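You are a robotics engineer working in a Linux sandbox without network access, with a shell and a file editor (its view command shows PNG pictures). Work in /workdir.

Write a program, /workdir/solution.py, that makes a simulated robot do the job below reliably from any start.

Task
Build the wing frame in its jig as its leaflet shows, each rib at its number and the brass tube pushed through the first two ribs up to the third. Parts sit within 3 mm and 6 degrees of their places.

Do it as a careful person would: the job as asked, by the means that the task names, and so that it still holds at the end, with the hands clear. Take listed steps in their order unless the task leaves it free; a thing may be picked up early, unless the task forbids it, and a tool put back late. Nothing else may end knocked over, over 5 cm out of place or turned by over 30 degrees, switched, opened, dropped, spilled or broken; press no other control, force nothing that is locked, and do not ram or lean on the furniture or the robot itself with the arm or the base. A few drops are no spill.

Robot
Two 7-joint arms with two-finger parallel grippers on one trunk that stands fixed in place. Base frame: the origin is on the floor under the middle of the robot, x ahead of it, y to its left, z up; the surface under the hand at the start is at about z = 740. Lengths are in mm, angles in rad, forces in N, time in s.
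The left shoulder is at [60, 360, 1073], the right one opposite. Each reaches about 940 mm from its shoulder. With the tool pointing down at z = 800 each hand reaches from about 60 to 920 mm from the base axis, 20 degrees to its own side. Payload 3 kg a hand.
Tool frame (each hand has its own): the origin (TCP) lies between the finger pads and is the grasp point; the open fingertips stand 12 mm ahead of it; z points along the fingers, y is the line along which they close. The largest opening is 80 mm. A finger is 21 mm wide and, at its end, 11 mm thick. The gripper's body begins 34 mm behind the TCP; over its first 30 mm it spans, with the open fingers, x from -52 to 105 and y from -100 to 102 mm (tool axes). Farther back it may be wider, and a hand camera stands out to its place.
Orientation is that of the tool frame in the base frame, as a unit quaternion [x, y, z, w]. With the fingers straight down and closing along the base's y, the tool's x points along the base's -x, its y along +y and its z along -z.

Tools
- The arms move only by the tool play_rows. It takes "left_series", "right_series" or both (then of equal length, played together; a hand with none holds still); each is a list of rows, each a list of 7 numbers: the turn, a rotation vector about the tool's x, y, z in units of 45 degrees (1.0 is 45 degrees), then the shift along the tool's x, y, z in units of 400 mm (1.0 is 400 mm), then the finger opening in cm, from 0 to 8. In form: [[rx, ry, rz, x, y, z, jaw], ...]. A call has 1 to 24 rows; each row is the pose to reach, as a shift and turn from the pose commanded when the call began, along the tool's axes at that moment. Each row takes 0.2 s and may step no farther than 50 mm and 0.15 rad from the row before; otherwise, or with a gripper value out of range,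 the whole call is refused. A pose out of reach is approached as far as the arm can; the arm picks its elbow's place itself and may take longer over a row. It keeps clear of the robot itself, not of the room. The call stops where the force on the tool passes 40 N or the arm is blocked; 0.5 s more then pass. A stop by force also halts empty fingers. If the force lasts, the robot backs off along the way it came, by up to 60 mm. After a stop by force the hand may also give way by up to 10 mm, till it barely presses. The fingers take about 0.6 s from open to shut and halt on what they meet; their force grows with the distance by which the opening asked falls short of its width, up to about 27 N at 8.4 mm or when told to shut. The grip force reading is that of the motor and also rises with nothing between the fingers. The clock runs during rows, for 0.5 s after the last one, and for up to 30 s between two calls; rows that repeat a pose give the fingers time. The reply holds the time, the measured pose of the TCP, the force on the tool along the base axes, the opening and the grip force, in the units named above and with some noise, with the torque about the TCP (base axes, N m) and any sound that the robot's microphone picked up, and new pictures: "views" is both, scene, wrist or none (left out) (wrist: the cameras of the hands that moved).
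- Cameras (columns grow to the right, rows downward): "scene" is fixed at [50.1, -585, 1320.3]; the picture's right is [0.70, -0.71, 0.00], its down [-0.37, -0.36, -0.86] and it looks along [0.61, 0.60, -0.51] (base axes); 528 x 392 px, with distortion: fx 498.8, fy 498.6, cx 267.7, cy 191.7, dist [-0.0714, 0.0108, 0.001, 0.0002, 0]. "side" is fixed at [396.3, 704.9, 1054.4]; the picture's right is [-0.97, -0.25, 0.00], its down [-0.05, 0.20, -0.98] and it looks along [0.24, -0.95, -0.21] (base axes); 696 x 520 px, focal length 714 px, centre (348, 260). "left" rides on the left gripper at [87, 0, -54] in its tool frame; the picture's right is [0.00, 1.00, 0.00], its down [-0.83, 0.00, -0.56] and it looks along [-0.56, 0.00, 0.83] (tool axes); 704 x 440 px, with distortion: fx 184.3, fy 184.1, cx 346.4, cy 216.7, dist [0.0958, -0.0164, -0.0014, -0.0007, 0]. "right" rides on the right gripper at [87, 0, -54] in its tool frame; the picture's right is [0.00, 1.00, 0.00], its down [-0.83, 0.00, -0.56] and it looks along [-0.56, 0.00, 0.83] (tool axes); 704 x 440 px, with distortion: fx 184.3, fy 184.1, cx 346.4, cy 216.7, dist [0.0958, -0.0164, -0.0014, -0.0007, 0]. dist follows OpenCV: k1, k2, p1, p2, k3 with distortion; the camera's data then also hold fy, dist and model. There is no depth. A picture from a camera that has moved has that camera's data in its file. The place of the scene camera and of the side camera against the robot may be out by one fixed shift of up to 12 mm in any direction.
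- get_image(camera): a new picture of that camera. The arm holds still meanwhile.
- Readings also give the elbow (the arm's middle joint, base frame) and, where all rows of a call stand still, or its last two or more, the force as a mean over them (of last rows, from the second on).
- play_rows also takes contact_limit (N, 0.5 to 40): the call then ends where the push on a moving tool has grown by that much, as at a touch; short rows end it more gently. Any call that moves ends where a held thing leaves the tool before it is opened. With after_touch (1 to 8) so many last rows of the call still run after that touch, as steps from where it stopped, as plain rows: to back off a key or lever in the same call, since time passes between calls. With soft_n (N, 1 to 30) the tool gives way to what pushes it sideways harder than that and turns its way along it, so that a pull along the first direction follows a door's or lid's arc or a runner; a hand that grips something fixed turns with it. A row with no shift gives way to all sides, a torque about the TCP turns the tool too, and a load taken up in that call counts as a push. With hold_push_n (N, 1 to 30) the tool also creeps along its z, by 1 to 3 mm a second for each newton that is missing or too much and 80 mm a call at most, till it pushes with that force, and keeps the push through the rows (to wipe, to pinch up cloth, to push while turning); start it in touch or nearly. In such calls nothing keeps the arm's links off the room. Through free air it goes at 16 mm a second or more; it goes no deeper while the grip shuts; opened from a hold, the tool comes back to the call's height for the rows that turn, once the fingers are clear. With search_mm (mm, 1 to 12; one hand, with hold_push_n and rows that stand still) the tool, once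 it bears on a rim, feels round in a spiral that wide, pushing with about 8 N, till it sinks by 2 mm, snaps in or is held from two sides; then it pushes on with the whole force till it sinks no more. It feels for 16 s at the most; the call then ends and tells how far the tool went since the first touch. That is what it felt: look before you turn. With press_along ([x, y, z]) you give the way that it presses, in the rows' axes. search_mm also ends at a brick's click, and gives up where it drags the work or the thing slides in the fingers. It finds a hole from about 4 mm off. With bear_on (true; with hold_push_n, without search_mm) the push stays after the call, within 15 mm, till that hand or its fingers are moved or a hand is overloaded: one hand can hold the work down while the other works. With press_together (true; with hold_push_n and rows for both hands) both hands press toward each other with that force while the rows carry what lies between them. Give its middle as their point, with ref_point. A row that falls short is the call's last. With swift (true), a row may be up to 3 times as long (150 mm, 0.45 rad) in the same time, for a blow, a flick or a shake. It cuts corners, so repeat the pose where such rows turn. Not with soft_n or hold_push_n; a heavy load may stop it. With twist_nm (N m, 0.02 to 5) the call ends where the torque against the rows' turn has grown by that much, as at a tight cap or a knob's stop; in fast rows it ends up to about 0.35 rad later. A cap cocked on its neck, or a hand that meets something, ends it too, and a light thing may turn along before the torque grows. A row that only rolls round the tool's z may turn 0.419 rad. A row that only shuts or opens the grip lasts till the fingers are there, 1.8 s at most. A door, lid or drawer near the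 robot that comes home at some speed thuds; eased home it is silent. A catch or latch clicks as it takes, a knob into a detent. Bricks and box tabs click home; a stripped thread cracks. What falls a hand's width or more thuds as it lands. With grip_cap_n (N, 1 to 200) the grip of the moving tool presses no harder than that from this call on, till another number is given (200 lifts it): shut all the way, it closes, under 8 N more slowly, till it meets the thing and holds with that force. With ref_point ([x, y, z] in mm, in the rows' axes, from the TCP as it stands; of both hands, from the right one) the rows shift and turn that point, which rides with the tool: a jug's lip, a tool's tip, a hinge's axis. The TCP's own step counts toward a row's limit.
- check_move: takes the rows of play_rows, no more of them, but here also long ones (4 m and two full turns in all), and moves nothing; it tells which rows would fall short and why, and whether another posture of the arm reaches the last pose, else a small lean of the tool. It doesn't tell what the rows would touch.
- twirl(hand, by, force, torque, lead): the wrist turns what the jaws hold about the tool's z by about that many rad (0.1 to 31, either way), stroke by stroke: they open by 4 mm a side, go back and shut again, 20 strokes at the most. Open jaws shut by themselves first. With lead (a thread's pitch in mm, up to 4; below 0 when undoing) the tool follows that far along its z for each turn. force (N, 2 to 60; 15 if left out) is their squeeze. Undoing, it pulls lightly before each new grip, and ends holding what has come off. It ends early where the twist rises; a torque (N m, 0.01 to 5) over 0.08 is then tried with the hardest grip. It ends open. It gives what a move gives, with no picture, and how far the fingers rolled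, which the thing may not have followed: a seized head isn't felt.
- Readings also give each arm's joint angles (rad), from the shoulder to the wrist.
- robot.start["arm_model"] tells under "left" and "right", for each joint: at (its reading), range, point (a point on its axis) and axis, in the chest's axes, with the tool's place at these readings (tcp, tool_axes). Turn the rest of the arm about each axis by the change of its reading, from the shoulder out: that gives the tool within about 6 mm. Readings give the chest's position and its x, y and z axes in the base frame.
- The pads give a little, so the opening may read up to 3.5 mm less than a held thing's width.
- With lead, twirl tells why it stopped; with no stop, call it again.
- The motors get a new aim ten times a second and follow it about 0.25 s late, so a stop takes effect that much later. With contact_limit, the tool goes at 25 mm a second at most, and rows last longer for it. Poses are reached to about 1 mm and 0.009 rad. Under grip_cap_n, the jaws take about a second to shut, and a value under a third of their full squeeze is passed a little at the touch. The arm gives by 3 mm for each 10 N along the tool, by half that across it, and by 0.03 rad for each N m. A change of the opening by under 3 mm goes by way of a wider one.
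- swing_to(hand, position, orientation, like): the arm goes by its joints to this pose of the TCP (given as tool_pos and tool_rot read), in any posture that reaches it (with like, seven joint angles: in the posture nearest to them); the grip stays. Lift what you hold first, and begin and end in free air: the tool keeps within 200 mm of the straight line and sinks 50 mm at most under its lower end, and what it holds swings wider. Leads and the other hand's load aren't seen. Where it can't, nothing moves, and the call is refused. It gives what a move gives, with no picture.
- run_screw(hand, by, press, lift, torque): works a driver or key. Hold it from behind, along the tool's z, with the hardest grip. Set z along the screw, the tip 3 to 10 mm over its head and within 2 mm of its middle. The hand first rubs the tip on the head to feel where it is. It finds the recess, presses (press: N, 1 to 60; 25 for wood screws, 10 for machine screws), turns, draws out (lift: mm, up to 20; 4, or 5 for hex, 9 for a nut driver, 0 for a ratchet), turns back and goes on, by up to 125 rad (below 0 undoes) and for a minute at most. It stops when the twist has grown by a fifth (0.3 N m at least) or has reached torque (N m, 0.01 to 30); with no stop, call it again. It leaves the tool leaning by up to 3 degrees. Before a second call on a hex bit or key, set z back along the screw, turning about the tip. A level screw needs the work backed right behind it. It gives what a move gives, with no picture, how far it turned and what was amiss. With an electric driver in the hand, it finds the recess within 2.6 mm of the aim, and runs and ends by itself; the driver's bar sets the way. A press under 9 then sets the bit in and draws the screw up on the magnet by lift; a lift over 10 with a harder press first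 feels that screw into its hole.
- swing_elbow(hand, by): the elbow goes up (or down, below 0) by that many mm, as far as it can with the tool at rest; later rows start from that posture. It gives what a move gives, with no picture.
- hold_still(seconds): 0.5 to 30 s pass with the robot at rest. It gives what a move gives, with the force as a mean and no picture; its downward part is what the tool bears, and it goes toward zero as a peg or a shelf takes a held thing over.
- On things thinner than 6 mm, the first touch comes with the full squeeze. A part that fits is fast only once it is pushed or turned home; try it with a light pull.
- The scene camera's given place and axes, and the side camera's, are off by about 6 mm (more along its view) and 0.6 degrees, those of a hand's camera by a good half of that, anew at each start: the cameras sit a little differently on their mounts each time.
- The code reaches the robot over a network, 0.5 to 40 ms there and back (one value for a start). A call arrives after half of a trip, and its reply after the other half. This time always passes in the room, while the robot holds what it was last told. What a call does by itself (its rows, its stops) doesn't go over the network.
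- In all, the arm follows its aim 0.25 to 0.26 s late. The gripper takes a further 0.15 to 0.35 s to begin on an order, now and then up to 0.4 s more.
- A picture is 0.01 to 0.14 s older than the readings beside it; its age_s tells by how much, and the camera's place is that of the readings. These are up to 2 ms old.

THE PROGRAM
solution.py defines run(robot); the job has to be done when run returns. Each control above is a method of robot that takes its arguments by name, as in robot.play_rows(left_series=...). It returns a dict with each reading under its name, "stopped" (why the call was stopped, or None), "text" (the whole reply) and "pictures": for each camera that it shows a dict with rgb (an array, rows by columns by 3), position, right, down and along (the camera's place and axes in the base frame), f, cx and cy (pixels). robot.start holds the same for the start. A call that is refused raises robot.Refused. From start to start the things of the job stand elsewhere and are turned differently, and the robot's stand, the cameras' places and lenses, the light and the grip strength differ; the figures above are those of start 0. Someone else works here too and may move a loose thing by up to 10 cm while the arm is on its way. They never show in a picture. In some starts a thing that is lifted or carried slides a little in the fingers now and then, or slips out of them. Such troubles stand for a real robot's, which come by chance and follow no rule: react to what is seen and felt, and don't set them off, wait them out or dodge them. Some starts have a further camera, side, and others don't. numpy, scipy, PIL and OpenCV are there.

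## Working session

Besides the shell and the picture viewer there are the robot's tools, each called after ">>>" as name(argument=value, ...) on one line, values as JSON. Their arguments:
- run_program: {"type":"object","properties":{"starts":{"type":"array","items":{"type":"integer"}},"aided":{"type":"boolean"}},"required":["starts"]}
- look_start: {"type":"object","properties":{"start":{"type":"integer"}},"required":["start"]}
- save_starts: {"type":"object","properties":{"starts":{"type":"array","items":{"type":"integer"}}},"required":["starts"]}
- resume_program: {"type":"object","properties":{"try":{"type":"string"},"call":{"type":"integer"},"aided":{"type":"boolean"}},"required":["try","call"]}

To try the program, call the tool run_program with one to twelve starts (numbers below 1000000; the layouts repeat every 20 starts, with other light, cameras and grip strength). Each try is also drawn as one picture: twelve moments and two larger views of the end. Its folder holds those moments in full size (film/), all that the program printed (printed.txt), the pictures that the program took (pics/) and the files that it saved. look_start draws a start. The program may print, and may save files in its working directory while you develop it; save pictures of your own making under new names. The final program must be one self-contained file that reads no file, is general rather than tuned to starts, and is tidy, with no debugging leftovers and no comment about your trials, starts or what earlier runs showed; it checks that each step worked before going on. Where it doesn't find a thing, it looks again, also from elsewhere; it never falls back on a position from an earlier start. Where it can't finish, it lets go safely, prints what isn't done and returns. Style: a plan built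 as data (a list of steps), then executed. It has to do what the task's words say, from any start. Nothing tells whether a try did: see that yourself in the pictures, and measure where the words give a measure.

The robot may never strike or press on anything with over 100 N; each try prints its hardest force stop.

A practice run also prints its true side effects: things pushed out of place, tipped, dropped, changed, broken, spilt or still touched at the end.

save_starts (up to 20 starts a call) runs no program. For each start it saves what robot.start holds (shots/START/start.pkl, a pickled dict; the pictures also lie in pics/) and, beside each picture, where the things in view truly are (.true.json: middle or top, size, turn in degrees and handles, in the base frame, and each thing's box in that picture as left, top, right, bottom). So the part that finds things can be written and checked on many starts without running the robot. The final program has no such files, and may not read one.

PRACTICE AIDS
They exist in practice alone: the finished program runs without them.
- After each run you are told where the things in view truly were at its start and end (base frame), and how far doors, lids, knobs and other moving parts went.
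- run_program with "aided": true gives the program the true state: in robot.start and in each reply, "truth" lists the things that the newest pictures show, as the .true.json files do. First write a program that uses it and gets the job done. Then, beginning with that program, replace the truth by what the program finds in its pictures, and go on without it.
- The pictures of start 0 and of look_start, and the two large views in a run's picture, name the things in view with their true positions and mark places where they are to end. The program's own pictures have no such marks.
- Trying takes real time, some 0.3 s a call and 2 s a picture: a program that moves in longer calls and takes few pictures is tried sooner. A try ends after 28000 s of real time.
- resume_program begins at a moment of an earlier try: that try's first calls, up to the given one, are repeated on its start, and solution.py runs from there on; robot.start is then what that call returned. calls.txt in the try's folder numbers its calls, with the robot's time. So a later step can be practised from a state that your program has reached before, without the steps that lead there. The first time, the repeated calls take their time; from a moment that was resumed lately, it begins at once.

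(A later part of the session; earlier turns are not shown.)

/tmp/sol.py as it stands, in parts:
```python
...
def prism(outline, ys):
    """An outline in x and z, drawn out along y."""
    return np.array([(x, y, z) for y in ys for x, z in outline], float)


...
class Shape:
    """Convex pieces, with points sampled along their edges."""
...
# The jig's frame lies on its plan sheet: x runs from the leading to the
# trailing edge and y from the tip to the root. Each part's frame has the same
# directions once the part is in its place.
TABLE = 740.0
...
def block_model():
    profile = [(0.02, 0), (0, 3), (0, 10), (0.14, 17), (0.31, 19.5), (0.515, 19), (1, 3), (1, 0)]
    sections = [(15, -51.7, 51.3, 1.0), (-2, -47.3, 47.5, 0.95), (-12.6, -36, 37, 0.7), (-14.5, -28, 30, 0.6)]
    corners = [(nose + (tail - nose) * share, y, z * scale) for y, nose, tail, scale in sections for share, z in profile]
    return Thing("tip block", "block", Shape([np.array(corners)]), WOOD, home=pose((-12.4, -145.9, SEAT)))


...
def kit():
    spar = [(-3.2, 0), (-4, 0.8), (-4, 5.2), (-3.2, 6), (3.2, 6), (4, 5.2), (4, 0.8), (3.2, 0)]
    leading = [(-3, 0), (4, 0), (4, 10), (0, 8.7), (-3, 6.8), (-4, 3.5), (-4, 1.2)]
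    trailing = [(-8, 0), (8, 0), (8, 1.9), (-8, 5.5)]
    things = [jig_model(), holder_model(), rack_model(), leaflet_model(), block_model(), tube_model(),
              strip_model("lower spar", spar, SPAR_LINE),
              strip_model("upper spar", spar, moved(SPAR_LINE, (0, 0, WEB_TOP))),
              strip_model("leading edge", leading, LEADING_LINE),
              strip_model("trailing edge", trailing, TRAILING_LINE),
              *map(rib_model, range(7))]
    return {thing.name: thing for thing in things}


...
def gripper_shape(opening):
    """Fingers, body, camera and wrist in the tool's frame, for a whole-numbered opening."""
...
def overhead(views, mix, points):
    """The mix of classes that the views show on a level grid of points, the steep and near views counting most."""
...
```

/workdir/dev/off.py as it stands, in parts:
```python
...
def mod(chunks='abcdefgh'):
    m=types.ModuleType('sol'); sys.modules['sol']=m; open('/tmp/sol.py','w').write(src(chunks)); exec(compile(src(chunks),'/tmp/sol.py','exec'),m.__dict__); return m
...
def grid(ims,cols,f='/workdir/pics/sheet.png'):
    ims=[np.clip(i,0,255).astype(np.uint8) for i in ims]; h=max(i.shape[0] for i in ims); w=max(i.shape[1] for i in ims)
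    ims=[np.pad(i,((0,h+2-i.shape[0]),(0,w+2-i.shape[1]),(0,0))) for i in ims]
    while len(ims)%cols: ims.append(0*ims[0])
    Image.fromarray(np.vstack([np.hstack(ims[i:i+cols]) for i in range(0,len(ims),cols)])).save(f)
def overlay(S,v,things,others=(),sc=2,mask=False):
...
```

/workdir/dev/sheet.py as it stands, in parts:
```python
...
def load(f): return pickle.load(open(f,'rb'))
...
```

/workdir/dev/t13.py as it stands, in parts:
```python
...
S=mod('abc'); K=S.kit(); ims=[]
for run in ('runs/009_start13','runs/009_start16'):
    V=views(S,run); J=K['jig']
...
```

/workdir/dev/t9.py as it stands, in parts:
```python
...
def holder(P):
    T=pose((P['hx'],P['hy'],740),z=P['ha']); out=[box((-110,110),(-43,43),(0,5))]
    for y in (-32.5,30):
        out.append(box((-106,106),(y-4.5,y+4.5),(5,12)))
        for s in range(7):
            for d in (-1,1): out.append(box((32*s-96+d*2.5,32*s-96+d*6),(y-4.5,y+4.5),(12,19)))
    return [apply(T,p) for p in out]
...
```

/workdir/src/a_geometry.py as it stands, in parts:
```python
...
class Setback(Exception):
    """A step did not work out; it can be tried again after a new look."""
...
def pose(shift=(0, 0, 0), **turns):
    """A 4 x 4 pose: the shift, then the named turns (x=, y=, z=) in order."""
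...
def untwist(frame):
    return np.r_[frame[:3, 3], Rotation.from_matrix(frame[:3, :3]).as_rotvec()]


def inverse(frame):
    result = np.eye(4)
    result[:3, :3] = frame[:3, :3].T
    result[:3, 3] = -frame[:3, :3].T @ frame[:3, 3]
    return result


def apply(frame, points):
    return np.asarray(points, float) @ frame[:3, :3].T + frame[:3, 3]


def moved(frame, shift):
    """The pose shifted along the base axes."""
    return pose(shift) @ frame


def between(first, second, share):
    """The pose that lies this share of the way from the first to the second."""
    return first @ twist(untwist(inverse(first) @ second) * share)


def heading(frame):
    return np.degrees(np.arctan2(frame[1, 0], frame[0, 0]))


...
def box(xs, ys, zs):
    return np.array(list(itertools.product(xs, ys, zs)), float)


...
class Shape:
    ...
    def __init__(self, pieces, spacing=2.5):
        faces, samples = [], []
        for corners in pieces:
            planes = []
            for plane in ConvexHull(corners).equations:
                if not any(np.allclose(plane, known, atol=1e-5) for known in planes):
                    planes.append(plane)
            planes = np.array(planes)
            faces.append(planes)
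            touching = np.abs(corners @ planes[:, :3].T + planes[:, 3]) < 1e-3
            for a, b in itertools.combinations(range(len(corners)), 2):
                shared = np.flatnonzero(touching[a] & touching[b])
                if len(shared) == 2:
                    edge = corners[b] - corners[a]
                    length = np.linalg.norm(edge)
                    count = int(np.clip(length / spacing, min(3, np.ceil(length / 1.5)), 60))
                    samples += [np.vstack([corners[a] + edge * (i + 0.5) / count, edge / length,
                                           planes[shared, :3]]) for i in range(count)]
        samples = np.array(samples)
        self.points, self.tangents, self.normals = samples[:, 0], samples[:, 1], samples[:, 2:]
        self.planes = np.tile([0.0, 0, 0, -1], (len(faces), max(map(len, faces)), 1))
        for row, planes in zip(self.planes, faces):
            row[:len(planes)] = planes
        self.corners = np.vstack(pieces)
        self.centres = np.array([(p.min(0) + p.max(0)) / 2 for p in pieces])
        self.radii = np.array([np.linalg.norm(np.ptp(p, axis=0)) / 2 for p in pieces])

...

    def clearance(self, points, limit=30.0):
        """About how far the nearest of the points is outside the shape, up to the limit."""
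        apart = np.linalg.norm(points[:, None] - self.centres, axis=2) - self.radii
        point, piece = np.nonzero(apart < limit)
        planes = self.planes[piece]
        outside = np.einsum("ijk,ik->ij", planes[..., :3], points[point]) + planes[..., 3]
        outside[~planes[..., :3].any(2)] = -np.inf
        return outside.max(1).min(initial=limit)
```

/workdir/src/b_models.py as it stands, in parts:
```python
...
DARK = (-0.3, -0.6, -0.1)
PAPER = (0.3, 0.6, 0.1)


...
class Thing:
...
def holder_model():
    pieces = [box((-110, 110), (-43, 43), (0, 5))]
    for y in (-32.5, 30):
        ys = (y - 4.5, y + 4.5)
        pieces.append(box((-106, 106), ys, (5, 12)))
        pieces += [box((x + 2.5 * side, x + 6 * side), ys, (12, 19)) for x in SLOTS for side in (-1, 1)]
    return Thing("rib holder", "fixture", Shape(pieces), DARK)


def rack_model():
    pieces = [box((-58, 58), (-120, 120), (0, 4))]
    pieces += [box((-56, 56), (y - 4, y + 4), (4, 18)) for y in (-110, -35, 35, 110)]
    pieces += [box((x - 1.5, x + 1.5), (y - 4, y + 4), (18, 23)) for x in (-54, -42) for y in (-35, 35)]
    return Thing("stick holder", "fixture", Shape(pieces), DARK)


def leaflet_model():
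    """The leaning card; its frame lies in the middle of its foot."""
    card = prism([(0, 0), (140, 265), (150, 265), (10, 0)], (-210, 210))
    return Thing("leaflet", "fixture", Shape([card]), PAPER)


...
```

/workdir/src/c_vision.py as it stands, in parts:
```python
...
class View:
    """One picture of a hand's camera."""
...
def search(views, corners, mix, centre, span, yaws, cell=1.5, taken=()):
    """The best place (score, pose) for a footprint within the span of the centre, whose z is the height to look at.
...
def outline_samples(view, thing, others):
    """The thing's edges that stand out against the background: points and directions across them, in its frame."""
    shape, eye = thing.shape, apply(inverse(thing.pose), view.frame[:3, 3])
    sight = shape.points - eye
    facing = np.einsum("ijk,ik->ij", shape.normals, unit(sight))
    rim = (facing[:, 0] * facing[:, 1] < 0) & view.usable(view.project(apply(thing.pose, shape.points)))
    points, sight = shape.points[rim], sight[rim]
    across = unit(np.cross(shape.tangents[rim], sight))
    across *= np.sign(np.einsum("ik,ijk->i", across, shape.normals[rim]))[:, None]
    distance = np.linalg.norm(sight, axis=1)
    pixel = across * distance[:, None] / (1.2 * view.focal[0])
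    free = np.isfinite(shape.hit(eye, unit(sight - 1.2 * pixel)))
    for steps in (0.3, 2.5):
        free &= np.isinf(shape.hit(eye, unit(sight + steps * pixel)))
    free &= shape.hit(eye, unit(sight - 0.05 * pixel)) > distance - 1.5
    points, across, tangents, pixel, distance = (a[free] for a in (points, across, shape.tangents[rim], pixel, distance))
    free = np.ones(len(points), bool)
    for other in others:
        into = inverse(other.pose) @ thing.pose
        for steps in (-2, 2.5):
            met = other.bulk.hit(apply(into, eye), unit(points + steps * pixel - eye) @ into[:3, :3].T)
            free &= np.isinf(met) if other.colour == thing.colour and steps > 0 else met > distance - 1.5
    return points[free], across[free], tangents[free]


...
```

View /workdir/start0/pics/000_scene.png

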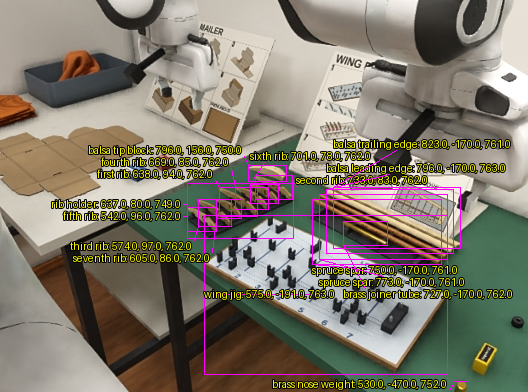

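```bash
cd /workdir && python - <<'E'
s=open('src/a_geometry.py').read()
s=s.replace('''        self.corners = np.vstack(pieces)
''','''        self.corners = np.vstack(pieces)
        self.low, self.high = self.corners.min(0), self.corners.max(0)
''')
s=s.replace('''    def clearance(self, points, limit=30.0):
        """About how far the nearest of the points is outside the shape, up to the limit."""
        apart''','''    def clearance(self, points, limit):
        """About how far the nearest of the points is outside the shape, up to the limit."""
        points = points[np.all((points > self.low - limit) & (points < self.high + limit), axis=1)]
        apart''')
s+='''

def distance(first, first_pose, second, second_pose, limit):
    """About how far two shapes are apart, up to the limit; below 0 they overlap."""
    into = inverse(second_pose) @ first_pose
    corners = apply(into, first.corners)
    if np.any(corners.min(0) > second.high + limit) or np.any(corners.max(0) < second.low - limit):
        return limit
    return min(second.clearance(apply(into, first.points), limit),
               first.clearance(apply(inverse(into), second.points), limit))
'''
open('src/a_geometry.py','w').write(s)
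s=open('src/c_vision.py').read()
s=s.replace("distance","depth")
open('src/c_vision.py','w').write(s)
E
grep -n "depth" src/c_vision.py | head -20
cat > src/d_hand.py <<'E'


# ---------------------------------------------------------------- the hands

DOWN = pose(y=180)
CAMERA = np.array([87.0, 0.0, -54.0])
WIDE = 80.0


def tool_pose(place, yaw=0.0, lean=0.0, roll=0.0):
    """Fingers down. At yaw 0 the camera is on the robot's side; lean points the fingers away from it."""
    return pose(place, z=yaw, y=-lean, x=roll) @ DOWN


def camera_pose(place, yaw=0.0, lean=0.0, roll=0.0):
    """The tool's pose that puts its camera at the place."""
    return tool_pose(place, yaw, lean, roll) @ pose(-CAMERA)


class Hand:
    """One arm with its gripper and camera."""

    def __init__(self, robot, side):
        self.robot, self.side = robot, side
        self.sign = 1 if side == "left" else -1
        self.shoulder = np.array([60.0, 360.0 * self.sign, 1073.0])
        self.rest = tool_pose((430, 470 * self.sign, 1010))
        self.mount_error = np.eye(4)
        self.load, self.hold = None, None
        self.read(robot.start)
        self.aim, self.jaw = self.tool, WIDE

    def read(self, reply):
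        self.tool = pose(reply[f"{self.side}_tool_pos"])
        self.tool[:3, :3] = Rotation.from_quat(reply[f"{self.side}_tool_rot"]).as_matrix()
        self.gap = reply[f"{self.side}_finger_gap"]
        self.force = np.array(reply.get(f"{self.side}_mean force", reply[f"{self.side}_ft_force"]), float)
        if self.load:
            self.load.pose = self.tool @ self.hold

    def look(self):
        return View(self, self.robot.get_image(camera=self.side)["pictures"][self.side])

    def yaw(self, tool):
        """The tool's yaw, counted within the wrist's travel, and how far that is from the travel's middle."""
        axes = tool @ DOWN
        yaw = np.degrees(np.arctan2(axes[1, 0] - axes[0, 1], axes[0, 0] + axes[1, 1]))
        out = tool[:3, 3] - self.shoulder
        middle = np.degrees(np.arctan2(out[1], out[0])) - 45 * self.sign
        off = (yaw - middle + 180) % 360 - 180
        return middle + off, abs(off)

    def spare_reach(self, tool):
        """How many mm the arm has to spare at this pose; below 0 it is out of reach."""
        out = apply(tool, (0, 0, -207)) - self.shoulder
        along = out @ tool[:3, 2]
        stretch = np.hypot(np.linalg.norm(out - along * tool[:3, 2]) - 88, along)
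        return min(710 - stretch, stretch - 260, 4 * (148 - self.yaw(tool)[1]))

    def path(self, start, end, step=40.0, ease=True):
        """Poses for rows from start to end, turning the way that the wrist allows."""
        yaws = self.yaw(start)[0], self.yaw(end)[0]
        tilts = [pose(z=-yaw) @ moved(tool, -tool[:3, 3]) for yaw, tool in zip(yaws, (start, end))]
        turn = np.radians(abs(yaws[1] - yaws[0])) + np.linalg.norm(untwist(inverse(tilts[0]) @ tilts[1])[3:])
        shift = end[:3, 3] - start[:3, 3]
        rows = max(np.linalg.norm(shift) / step, turn / min(0.13, step / 150))
        count = int(max(1.5 * rows, np.sqrt(20 * rows)) if ease else rows) + 1
        shares = np.arange(1, count + 1) / count
        shares = shares ** 2 * (3 - 2 * shares) if ease else shares
        return [pose(start[:3, 3] + shift * share, z=np.interp(share, (0, 1), yaws)) @ between(*tilts, share)
                for share in shares]

    def play(self, tools, jaw=None, **options):
        """Runs through the poses, one to a row; tells whether a touch stopped it."""
        self.jaw = self.jaw if jaw is None else float(np.clip(jaw, 0, WIDE))
        for first in range(0, len(tools), 24):
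            batch = tools[first:first + 24]
            steps = [untwist(inverse(self.aim) @ tool) for tool in batch]
            rows = [[*map(float, step[3:] / (np.pi / 4)), *map(float, step[:3] / 400), self.jaw / 10] for step in steps]
            reply = self.robot.play_rows(**{f"{self.side}_series": rows}, **options)
            self.read(reply)
            miss = untwist(inverse(batch[-1]) @ self.tool)
            if reply["stopped"] or np.linalg.norm(miss[:3]) > 12 or np.linalg.norm(miss[3:]) > 0.08:
                self.aim = self.tool
                if reply["stopped"] and "contact_limit" in options:
                    return True
                raise Setback(f"the {self.side} hand fell short: {reply['stopped'] or 'out of reach'}")
            self.aim = batch[-1]
        return False

    def go(self, *stops, jaw=None, step=40.0):
        tools = [self.aim]
        for stop in stops:
            if not np.allclose(stop, tools[-1], atol=1e-3):
                tools += self.path(tools[-1], stop, step)
        self.play(tools[1:] + tools[-1:], jaw)
        # Rows count from the robot's own aim, which the readings show only roughly.
        self.aim = between(self.aim, self.tool, 0.3)

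    def settle_on(self, goal, tolerance=0.35):
        """Corrects the pose until the readings show it at the goal."""
        self.go(goal, step=12.0)
        for _ in range(6):
            miss = untwist(inverse(goal) @ self.tool)
            if np.hypot(*miss[:2]) < tolerance and abs(miss[2]) < 2 * tolerance and np.abs(miss[3:]).max() < tolerance / 100:
                break
            self.aim = between(self.aim, self.tool, 0.5)
            self.play([goal])

    def feel(self, goal, limit=2.0, step=0.8):
        """Moves slowly toward the goal; tells whether it touched something on the way."""
        return self.play(self.path(self.aim, goal, step, ease=False), contact_limit=limit)

    def set_jaw(self, opening, **options):
        self.play([self.aim] * 3, opening, **options)
E
cat > src/e_bench.py <<'E'


# ---------------------------------------------------------------- the bench

SURVEY_MIDDLE = (700.0, 0.0)
SURVEY_SPAN = (230.0, 400.0)
LYING = np.array([3.0, 3.0, 0.4, 0.3, 0.3, 2.0])


class Bench:
    """The two hands, and what is known of the things before them."""

    def __init__(self, robot):
        self.things = kit()
        self.jig, self.holder, self.rack, self.leaflet = (
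            self.things[name] for name in ("jig", "rib holder", "stick holder", "leaflet"))
        self.hands = [Hand(robot, "right"), Hand(robot, "left")]
        self.built = []

    def known(self, *but):
        return [thing for thing in self.things.values() if thing.pose is not None and thing not in but]

    def loose(self, kind):
        return [thing for thing in self.things.values() if thing.kind == kind and thing not in self.built]

    # ---- room to move

    def fits(self, shape, place, margin, *but):
        """Whether the shape, put there, keeps this far from the table and the things."""
        if apply(place, shape.corners)[:, 2].min() < TABLE + margin:
            return False
        return all(distance(shape, place, thing.bulk, thing.pose, margin) >= margin for thing in self.known(*but))

    def is_free(self, hand, tool, opening, margin=6.0):
        """Whether the hand, with what it holds, can stand at this pose in free air."""
        return (hand.spare_reach(tool) > -3 and self.fits(gripper_shape(round(opening)), tool, margin, hand.load)
                and (not hand.load or self.fits(hand.load.shape, tool @ hand.hold, margin / 2, hand.load)))

    def travel(self, hand, goal, jaw=None):
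        """Takes the hand to the goal by a clear way, after the other one has made room."""
        for other in self.hands:
            if other is not hand and goal is not hand.rest and np.abs(other.aim - other.rest).max() > 20:
                self.travel(other, other.rest)
        opening = hand.gap if jaw is None else max(jaw, hand.gap)
        near = np.linalg.norm((goal - hand.aim)[:3, 3]) < 150
        for height, back in ((0, 0), (840, 0), (890, 0), (950, 0), (950, 70), (1000, 150))[1 - near:]:
            ups = [moved(tool, (0, 0, max(0, height - tool[2, 3]))) for tool in (hand.aim, goal)]
            over = [moved(tool, (-back, 0, 0)) for tool in ups]
            if all(self.is_free(hand, tool, opening, 4.0) for tool in hand.path(*over, 20, ease=False)):
                hand.go(ups[0], over[0])
                return hand.go(over[1], ups[1], goal, jaw=jaw)
        raise Setback(f"no clear way for the {hand.side} hand")

    # ---- looking

    def look_from(self, hand, tools):
        """Pictures from those of the poses that the hand can take."""
        views = []
        for tool in tools:
            if hand.spare_reach(tool) > 0 and self.is_free(hand, tool, WIDE):
                self.travel(hand, tool, WIDE)
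                views.append(hand.look())
        return views

    def overview(self, hand, shift=0.0):
        return self.look_from(hand, [camera_pose((680 - shift, y * hand.sign + shift, 1000), -90 * hand.sign, -22)
                                     for y in (285, 165, 45)])

    def fit(self, views, thing, spread=LYING, reaches=(6, 3, 2), calibrate=False):
        """Refines a thing's pose; the parts in the jig move with it."""
        before = thing.pose
        riders = self.built if thing is self.jig else []
        share = fit(views, thing, spread, self.known(thing), reaches, calibrate)
        for part in riders:
            part.pose = thing.pose @ inverse(before) @ part.pose
        return share

    def spot(self, views, thing, places, span, turns, level, mix=(1, 0, 0), cell=1.5):
        """Searches round each of the places for the thing's footprint, and moves the thing to the best."""
        taken = [apply(other.pose, other.shape.corners) for other in self.known(thing) if other.kind != "fixture"]
        found = []
        for place in places:
            score, best = search(views, thing.bulk.corners, mix, place[:3, 3] + (0, 0, level), span,
                                 heading(place) + np.asarray(turns), cell, taken)
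            found.append((score, moved(best, (0, 0, -level))))
        score, thing.pose = max(found, key=lambda item: item[0])
        return score

    def face(self, views, thing, spread=LYING, reaches=(8, 4, 2)):
        """Fits the thing as it is and turned end for end, and keeps the better."""
        middle = (thing.bulk.low + thing.bulk.high) * (1, 1, 0)
        results = []
        for thing.pose in (thing.pose, thing.pose @ pose(middle, z=180)):
            results.append((fit(views, thing, spread, self.known(thing), reaches), thing.pose))
        share, thing.pose = max(results, key=lambda item: item[0])
        return share
E
cat > dev/t14.py <<'E'
from off import *
S=mod('abcde'); pose=S.pose
class Rb: start={f'{s}_{k}':v for s in('left','right') for k,v in dict(tool_pos=[0,0,0],tool_rot=[0,1,0,0],finger_gap=80,ft_force=[0,0,0]).items()}
ims=[]
for run in ('runs/009_start13','runs/009_start16'):
    B=S.Bench(Rb); K=B.things
    V=views(S,run,{h.side:h for h in B.hands}); J=K['jig']
    R=[v for v in V if v.hand.side=='right']; L=[v for v in V if v.hand.side=='left']; SV=R[:3]+L[:3]
    def rep(t,*a): print(t.name.ljust(14),np.round(a,2),t.pose[:3,3],np.degrees(S.untwist(t.pose)[3:]),'%.1fs'%(time.time()-t0))
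    t0=time.time()
    sc=B.spot(SV,J,[pose((650,-50,754.2))],(200,300),range(-90,90,2),0,(0,.5,1),3); rep(J,sc,B.face(R[:3],J,(10,10,5,.3,.3,3),(10,6,3)))
    for H in (R,L): rep(J,B.fit(H,J,(10,10,10,.3,.3,3),(10,6,3,2),True))
    t=B.rack; sc=B.spot(SV,t,[J.pose@pose((180,0,-14.2))],(100,100),range(-30,31,2),4,(.5,1,0),2); rep(t,sc,B.fit(SV,t))
    t=B.holder; sc=B.spot(SV,t,[pose((620,150,740))],(150,200),range(-90,90,2),5,(.5,1,0),2); rep(t,sc,B.fit(SV,t))
    t=B.leaflet; 
    sc,P=S.search(SV,S.box((0,12),(-210,210),(0,1)),(0,0,1),(J.pose@pose((250,90,-12)))[:3,3],(60,80),range(-15,16),3); t.pose=S.moved(P,(0,0,740-P[2,3])); rep(t,sc); rep(t,B.fit(SV,t,(15,15,.3,.3,1,3),(10,6,3)))
    for n,x in (('trailing edge',48),('leading edge',21),('lower spar',-2),('upper spar',-25)):
        t=K[n]; sc=B.spot(SV,t,[B.rack.pose@pose((x,0,18))],(8,15),np.arange(-3,3.1,.5),3); rep(t,sc,B.fit(SV,t))
    for k in range(7):
        t=K[f'rib {k+1}']; sc=B.spot(SV,t,[B.holder.pose@pose((x,-15.5,12),z=90) for x in S.SLOTS],(3,3),[0],4); rep(t,sc,B.fit(SV,t))
    t=K['tip block']; sc=B.spot(SV,t,[pose((760,100,740))],(150,250),range(0,360,4),4); rep(t,sc,B.face(SV,t))
    t=K['tube']; sc=B.spot(SV,t,[S.moved(B.rack.pose@pose((-48,0,0)),(0,0,z)) for z in (4,13,22)],(60,110),range(-90,90,3),0); rep(t,sc,B.fit(SV,t,(3,3,8,10,.1,3)))
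    for v in (R[1],L[2]): ims.append(overlay(S,v,B.known(),B.known(),sc=2)[:760,200:1200])
grid(ims,2)
E
python dev/t14.py
```

```text
135:    depth = np.linalg.norm(sight, axis=1)
136:    pixel = across * depth[:, None] / (1.2 * view.focal[0])
140:    free &= shape.hit(eye, unit(sight - 0.05 * pixel)) > depth - 1.5
141:    points, across, tangents, pixel, depth = (a[free] for a in (points, across, shape.tangents[rim], pixel, depth))
147:            free &= np.isinf(met) if other.colour == thing.colour and steps > 0 else met > depth - 1.5
jig            [0.8  0.98] [ 589.93 -171.58  752.34] [-0.05 -0.06  0.05] 2.4s
jig            [0.97] [ 589.2  -169.74  753.92] [ 0.09 -0.    0.  ] 4.0s
jig            [0.97] [ 588.22 -169.65  754.68] [ 0.02 -0.03 -0.03] 5.0s
stick holder   [0.39 0.36] [ 775.33 -174.21  740.58] [ 0.06 -0.03  0.02] 5.5s
rib holder     [0.62 0.66] [619.71 142.13 740.05] [-0.09  0.05  0.45] 6.2s
leaflet        [0.78] [841.27 -79.77 740.  ] [0. 0. 1.] 6.3s
leaflet        [0.49] [845.43 -80.76 740.16] [ 0.95 -1.25  2.51] 6.4s
trailing edge  [0.95 0.97] [ 823.52 -169.49  758.41] [-0.04  0.07 -0.02] 6.6s
leading edge   [0.91 0.98] [ 796.62 -169.78  758.11] [0.04 0.03 0.01] 6.9s
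lower spar     [0.97 0.98] [ 773.67 -169.88  758.32] [ 0.09 -0.    0.02] 7.3s
upper spar     [0.95 0.96] [ 750.63 -169.91  758.37] [0.19 0.   0.04] 7.6s
rib 1          [0.84 0.81] [618.88 126.89 752.34] [-0.03  0.06 90.38] 8.0s
rib 2          [0.91 0.95] [716.47 127.53 752.2 ] [ 0.02  0.05 90.62] 8.4s
rib 3          [0.78 0.85] [555.08 126.42 752.29] [-0.08  0.01 90.44] 8.7s
rib 4          [0.9 0.9] [651.26 127.2  752.27] [-0.1  -0.02 90.4 ] 9.1s
rib 5          [0.66 0.79] [523.06 126.02 752.26] [ 0.05  0.03 90.39] 9.4s
rib 6          [0.92 0.96] [683.85 127.36 752.07] [-0.01 -0.01 90.49] 9.7s
rib 7          [0.83 0.63] [586.83 126.8  752.22] [-0.    0.03 90.4 ] 10.0s
tip block      [0.85 0.97] [770.36  45.9  740.4 ] [-0.2   0.17 84.89] 10.8s
tube           [0.73 0.94] [715.17 -95.77 752.89] [ 11.84  -1.56 -14.1 ] 11.2s
jig            [0.68 0.91] [ 640.27 -218.68  746.7 ] [0.4  0.09 0.41] 1.5s
jig            [0.95] [ 638.89 -219.83  754.19] [0.02 0.06 0.07] 2.6s
jig            [0.96] [ 638.39 -219.32  753.99] [0.01 0.07 0.01] 3.2s
stick holder   [0.33 0.34] [ 819.42 -223.6   739.18] [-0.26  0.45 -2.93] 3.6s
rib holder     [0.59 0.57] [674.6   39.4  739.36] [ 0.29 -0.04 -0.59] 4.4s
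leaflet        [0.77] [ 894.36 -132.27  740.  ] [0. 0. 1.] 4.5s
leaflet        [0.33] [ 897.4  -131.85  740.28] [ 0.48 -1.66  2.56] 4.6s
trailing edge  [0.95 0.98] [ 873.79 -219.84  757.05] [-0.05 -0.06 -0.03] 4.8s
leading edge   [0.81 0.98] [ 846.75 -220.    757.31] [0.16 0.05 0.15] 5.0s
lower spar     [0.92 0.98] [ 824.06 -220.    757.32] [0.12 0.   0.07] 5.2s
upper spar     [0.94 0.98] [ 800.85 -220.    757.46] [0.14 0.   0.11] 5.4s
rib 1          [0.9  0.96] [674.33  24.16 751.36] [-0.03  0.04 89.31] 5.8s
rib 2          [0.86 0.97] [770.92  22.97 751.59] [ 0.12  0.01 89.33] 6.1s
rib 3          [0.83 0.82] [609.13  25.   751.51] [ 0.24 -0.06 88.97] 6.5s
rib 4          [0.89 0.95] [706.95  23.7  751.4 ] [ 0.11 -0.06 89.51] 6.8s
rib 5          [0.69 0.71] [577.5   25.32 751.36] [ 0.08 -0.08 89.23] 7.1s
rib 6          [0.86 0.95] [739.07  23.33 751.47] [ 0.11 -0.09 89.49] 7.4s
rib 7          [0.9  0.93] [641.7   24.55 751.43] [ 0.07 -0.05 89.16] 7.7s
tip block      [0.9  0.91] [842.41   1.42 740.  ] [-0.03 -0.02 79.66] 8.5s
tube           [0.92 0.97] [ 755.84 -282.68  743.1 ] [ 2.17 -0.06 -3.1 ] 9.0s
```

View /workdir/pics/sheet.png

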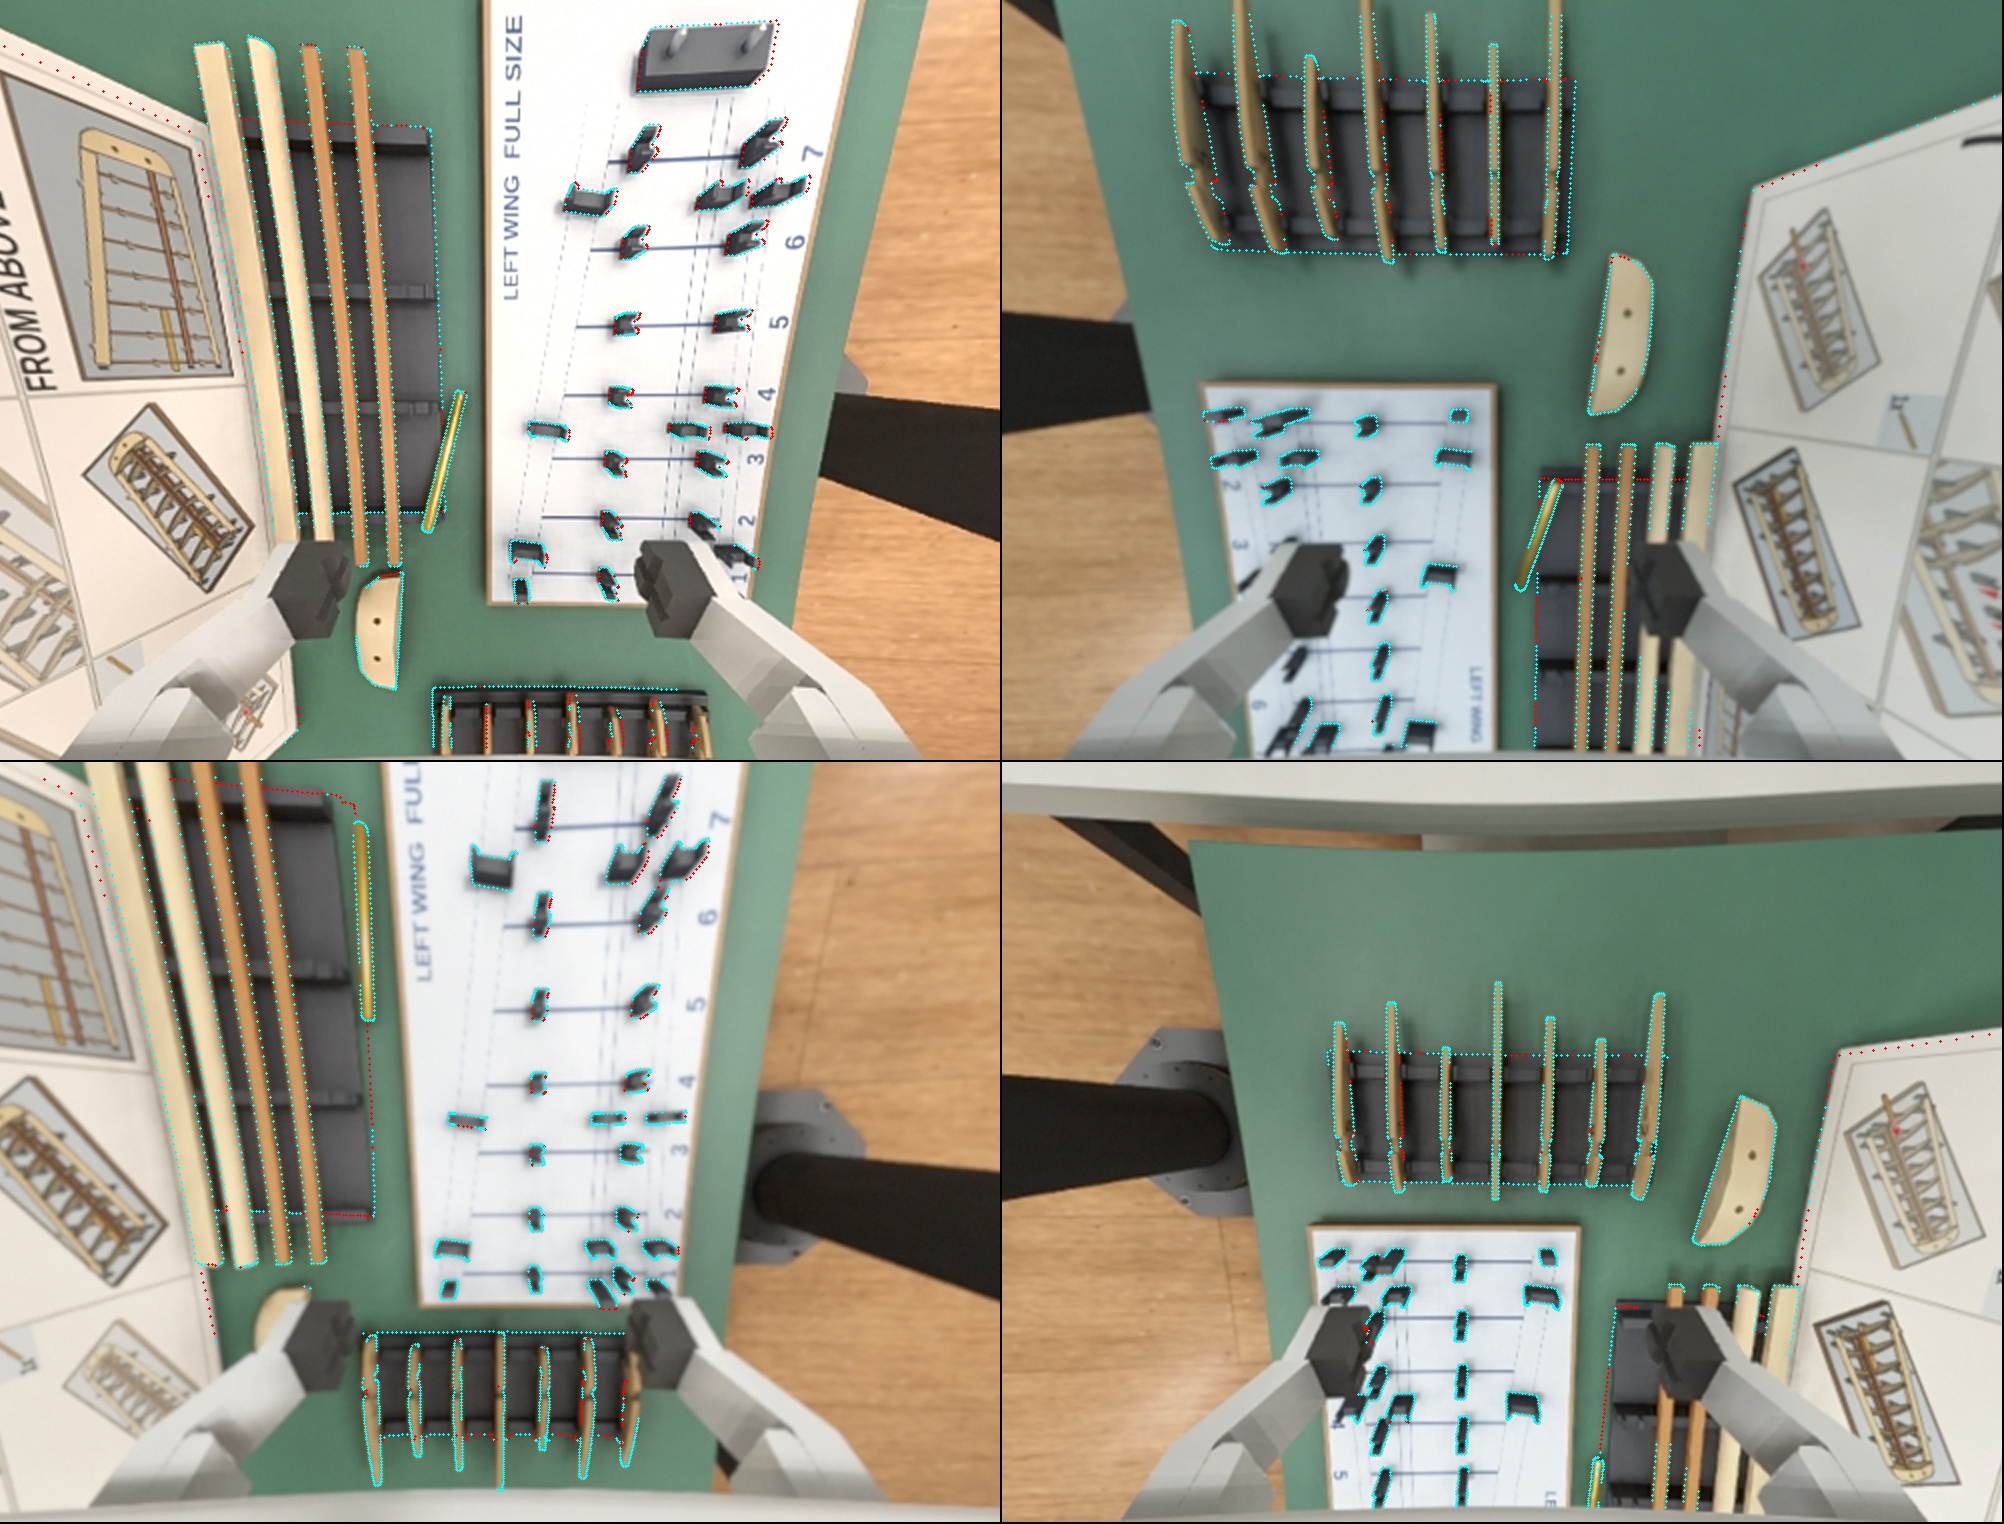

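```bash
cd /workdir && python - <<'E'
s=open('src/b_models.py').read()
s=s.replace('''PAPER = (0.3, 0.6, 0.1)
''','''GREY = (0.4, -1.0, 0.2)
PAPER = (0.3, 0.6, 0.1)
''')
s=s.replace('"fixture", Shape(pieces), DARK)','"fixture", Shape(pieces), GREY)')
s=s.replace('''    card = prism([(0, 0), (140, 265), (150, 265), (10, 0)], (-210, 210))
    return Thing("leaflet", "fixture", Shape([card]), PAPER)''','''    card, stand = (prism([(0, 0), (140, 265), (140 + back, 265), (back, 0)], (-210, 210)) for back in (2, 100))
    return Thing("leaflet", "fixture", Shape([card]), PAPER, bulk=Shape([stand]))''')
open('src/b_models.py','w').write(s)
s=open('dev/t14.py').read()
a=s.index("    t=B.leaflet;"); b=s.index("    for n,x in")
lf=s[a:b]; s=s[:a]+s[b:]
s=s.replace("    for v in (R[1],L[2])","    t=B.rack; rep(t,B.fit(SV,t,(8,8,.3,.2,.2,4),(8,4,2))); t=B.holder; rep(t,B.fit(SV,t))\n"+lf+"    rep(t,B.fit(SV,t,(15,15,.3,.3,5,3),(6,3,2)))\n    for v in (R[0],L[2])")
s=s.replace("sc=2)[:760,200:1200]","sc=1.4)[:530]")
s=s.replace("rep(t,sc,B.fit(SV,t))\n    t=B.holder","rep(t,sc)\n    t=B.holder")
open('dev/t14.py','w').write(s)
E
python dev/t14.py | grep -E "holder|leaflet"
```

```text
stick holder   [0.39] [ 778.23 -171.73  740.58] [ 0.    0.   -0.03] 3.6s
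rib holder     [0.62 0.67] [619.7  142.11 739.99] [-0.04  0.07  0.4 ] 4.3s
stick holder   [0.76] [ 775.56 -174.17  740.52] [ 0.08 -0.02 -0.02] 9.5s
rib holder     [0.85] [619.69 142.13 740.  ] [-0.07  0.07  0.4 ] 9.8s
leaflet        [0.78] [841.27 -79.77 740.  ] [0. 0. 1.] 9.9s
leaflet        [0.77] [840.16 -79.56 740.41] [ 0.15 -1.21  0.02] 10.1s
leaflet        [0.77] [840.19 -79.7  740.6 ] [ 0.1  -1.26  0.06] 10.3s
stick holder   [0.33] [ 814.37 -223.28  739.58] [ 0.    0.   -5.99] 3.3s
rib holder     [0.59 0.62] [674.8   39.43 739.62] [ 0.25  0.   -0.64] 4.1s
stick holder   [0.46] [ 822.05 -216.32  739.61] [-0.07  0.14 -2.1 ] 8.7s
rib holder     [0.83] [674.6   39.42 739.23] [ 0.3  -0.   -0.61] 9.0s
leaflet        [0.77] [ 894.36 -132.27  740.  ] [0. 0. 1.] 9.2s
leaflet        [0.46] [ 897.28 -130.03  740.1 ] [0.56 0.46 2.58] 9.4s
leaflet        [0.54] [ 896.92 -129.63  740.2 ] [0.88 1.5  2.76] 9.6s
```

```bash
cd /workdir && cat > dev/t15.py <<'E'
from off import *
S=mod('abcde'); pose=S.pose
class Rb: start={f'{s}_{k}':v for s in('left','right') for k,v in dict(tool_pos=[0,0,0],tool_rot=[0,1,0,0],finger_gap=80,ft_force=[0,0,0]).items()}
ims=[]
for run,c in (('runs/009_start13',(775,-170)),('runs/009_start16',(825,-220))):
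    B=S.Bench(Rb); K=B.things
    V=views(S,run,{h.side:h for h in B.hands}); J=K['jig']
    R=[v for v in V if v.hand.side=='right']; L=[v for v in V if v.hand.side=='left']; SV=R[:3]+L[:3]
    B.spot(SV,J,[pose((650,-50,754.2))],(200,300),range(-10,10,2),0,(0,.5,1),3)
    for H in (R,L): B.fit(H,J,(10,10,10,.3,.3,3),(10,6,3,2),True)
    xs=np.arange(-130,130,.5)+c[0]; ys=np.arange(-200,330,.5)+c[1]
    g=np.stack(np.broadcast_arrays(xs[None],ys[:,None],744.),-1)
    m=np.dstack([S.overhead(SV,mix,g) for mix in np.eye(3)])*255
    ims.append(m)
    for v in SV: v.classes=v.rgb
    m=np.dstack([S.overhead(SV,mix,g) for mix in np.eye(3)]); m=255*(m/255)**.7
    cv2.rectangle(m,(260-116,400-240),(260+116,400+240),(255,0,0),1)
    ims.append(m)
grid(ims,4)
E
python dev/t15.py
```

```text
(no output)
```

View /workdir/pics/sheet.png

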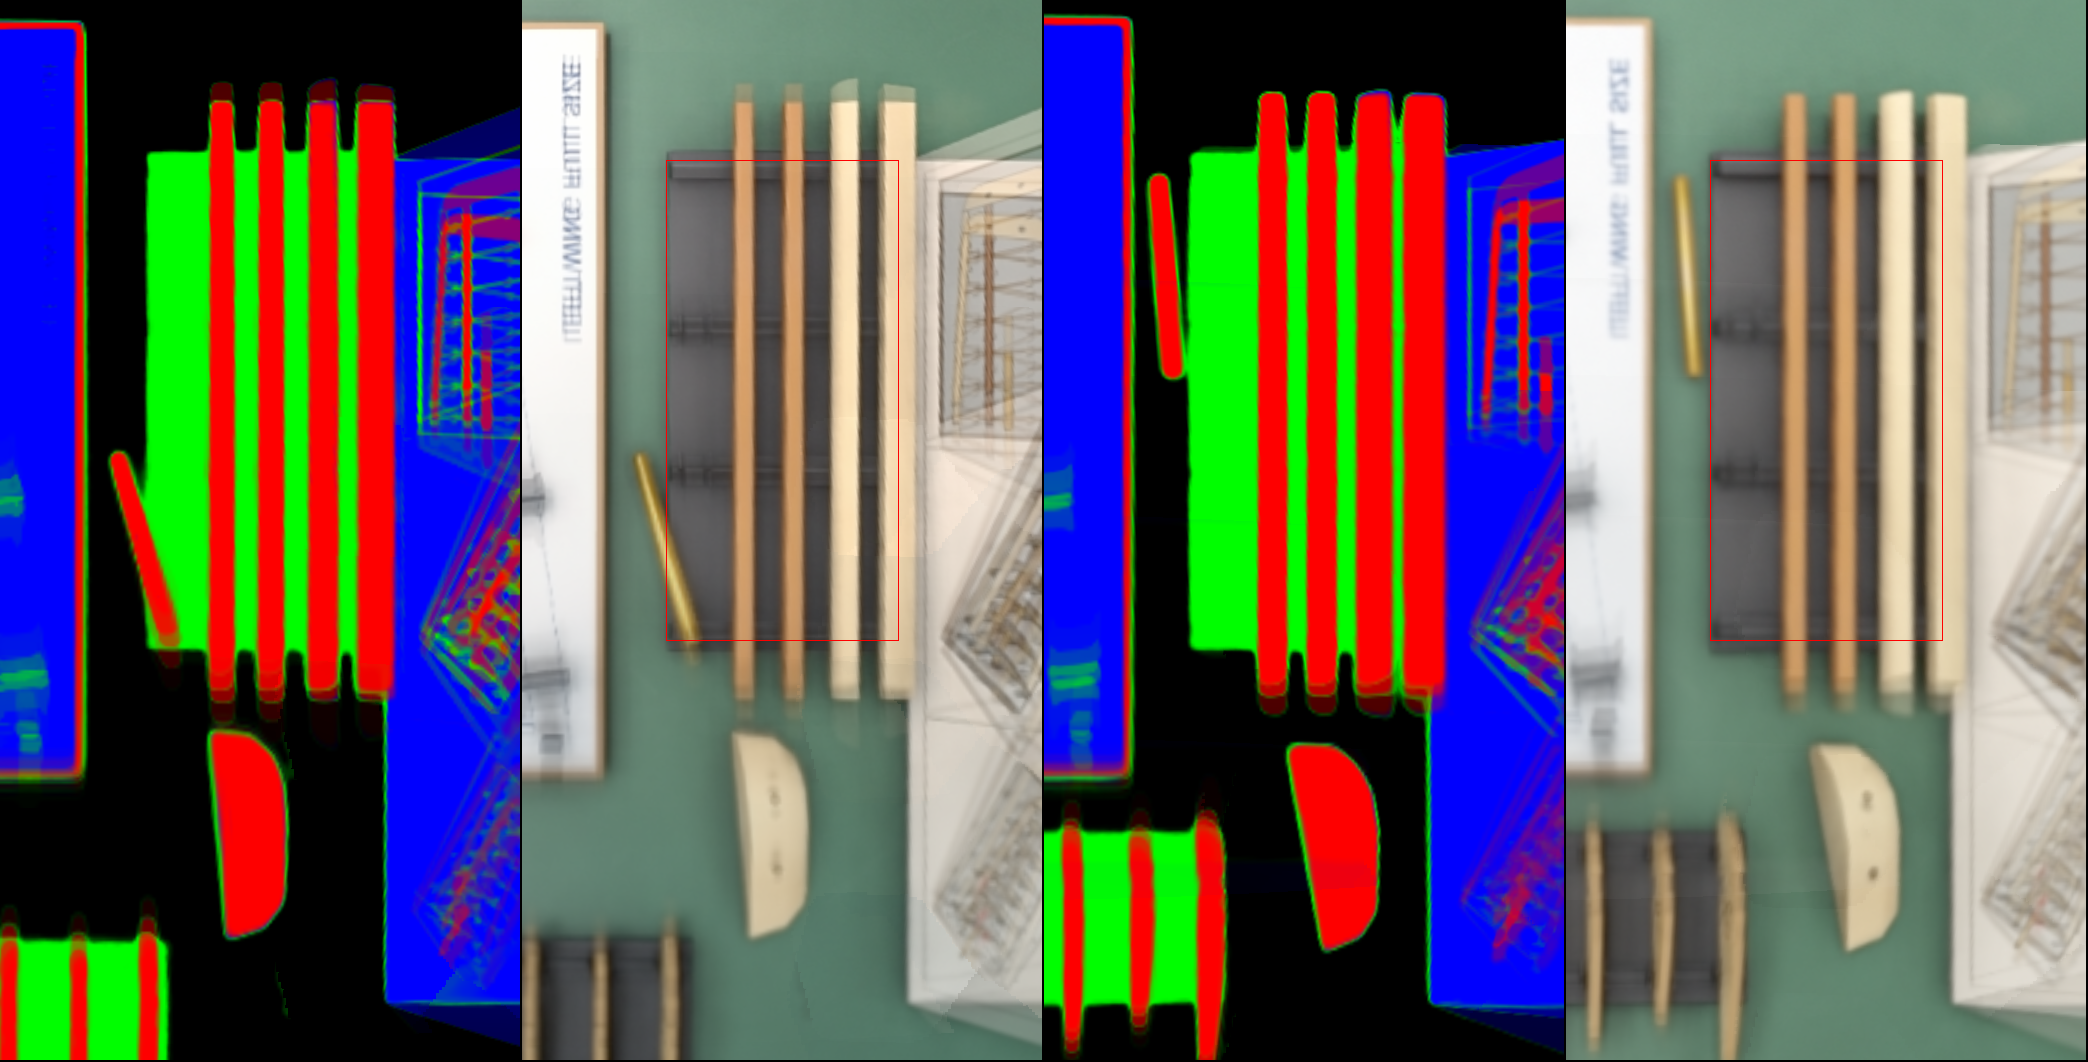

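```bash
cd /workdir && python - <<'E'
s=open('src/b_models.py').read()
s=s.replace("box((-58, 58), (-120, 120), (0, 4))","box((-58, 58), (-124, 124), (0, 4))")
s=s.replace("PAPER = (0.3, 0.6, 0.1)","PAPER = (1.0, -0.9, 0.0)")
open('src/b_models.py','w').write(s)
s=open('dev/t14.py').read()
s=s.replace("range(-15,16),3); t.pose=S.moved","range(-15,16),2); t.pose=S.moved").replace("(0,0,1),(J.pose","(.3,0,1),(J.pose").replace("(15,15,.3,.3,1,3),(10,6,3)","(15,15,.1,.1,1,3),(12,8,4,2)")
open('dev/t14.py','w').write(s)
E
python dev/t14.py | grep -E "holder|leaflet"
```

```text
stick holder   [0.48] [ 778.23 -169.73  740.58] [ 0.    0.   -0.03] 3.3s
rib holder     [0.62 0.67] [619.7  142.11 739.99] [-0.04  0.07  0.4 ] 4.0s
stick holder   [0.81] [ 776.   -169.96  740.77] [-0.11  0.04 -0.1 ] 8.7s
rib holder     [0.85] [619.69 142.13 740.  ] [-0.07  0.07  0.4 ] 9.0s
leaflet        [0.69] [842.27 -79.77 740.  ] [0. 0. 1.] 9.2s
leaflet        [0.55] [839.04 -78.68 740.02] [ 0.02 -0.95 -0.33] 9.6s
leaflet        [0.56] [839.04 -78.68 740.18] [ 0.08 -1.11 -0.28] 9.7s
stick holder   [0.4] [ 826.37 -219.28  739.58] [0.   0.   0.01] 3.0s
rib holder     [0.59 0.62] [674.8   39.43 739.62] [ 0.25  0.   -0.64] 3.7s
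stick holder   [0.72] [ 825.34 -218.88  739.67] [-0.    0.02  0.07] 7.9s
rib holder     [0.83] [674.6   39.42 739.23] [ 0.3  -0.   -0.61] 8.2s
leaflet        [0.63] [ 894.36 -131.27  740.  ] [0. 0. 1.] 8.4s
leaflet        [0.66] [ 889.56 -128.42  740.03] [ 0.06 -1.31 -0.37] 8.6s
leaflet        [0.7] [ 889.22 -128.49  740.14] [ 0.07 -2.04 -0.5 ] 8.7s
```

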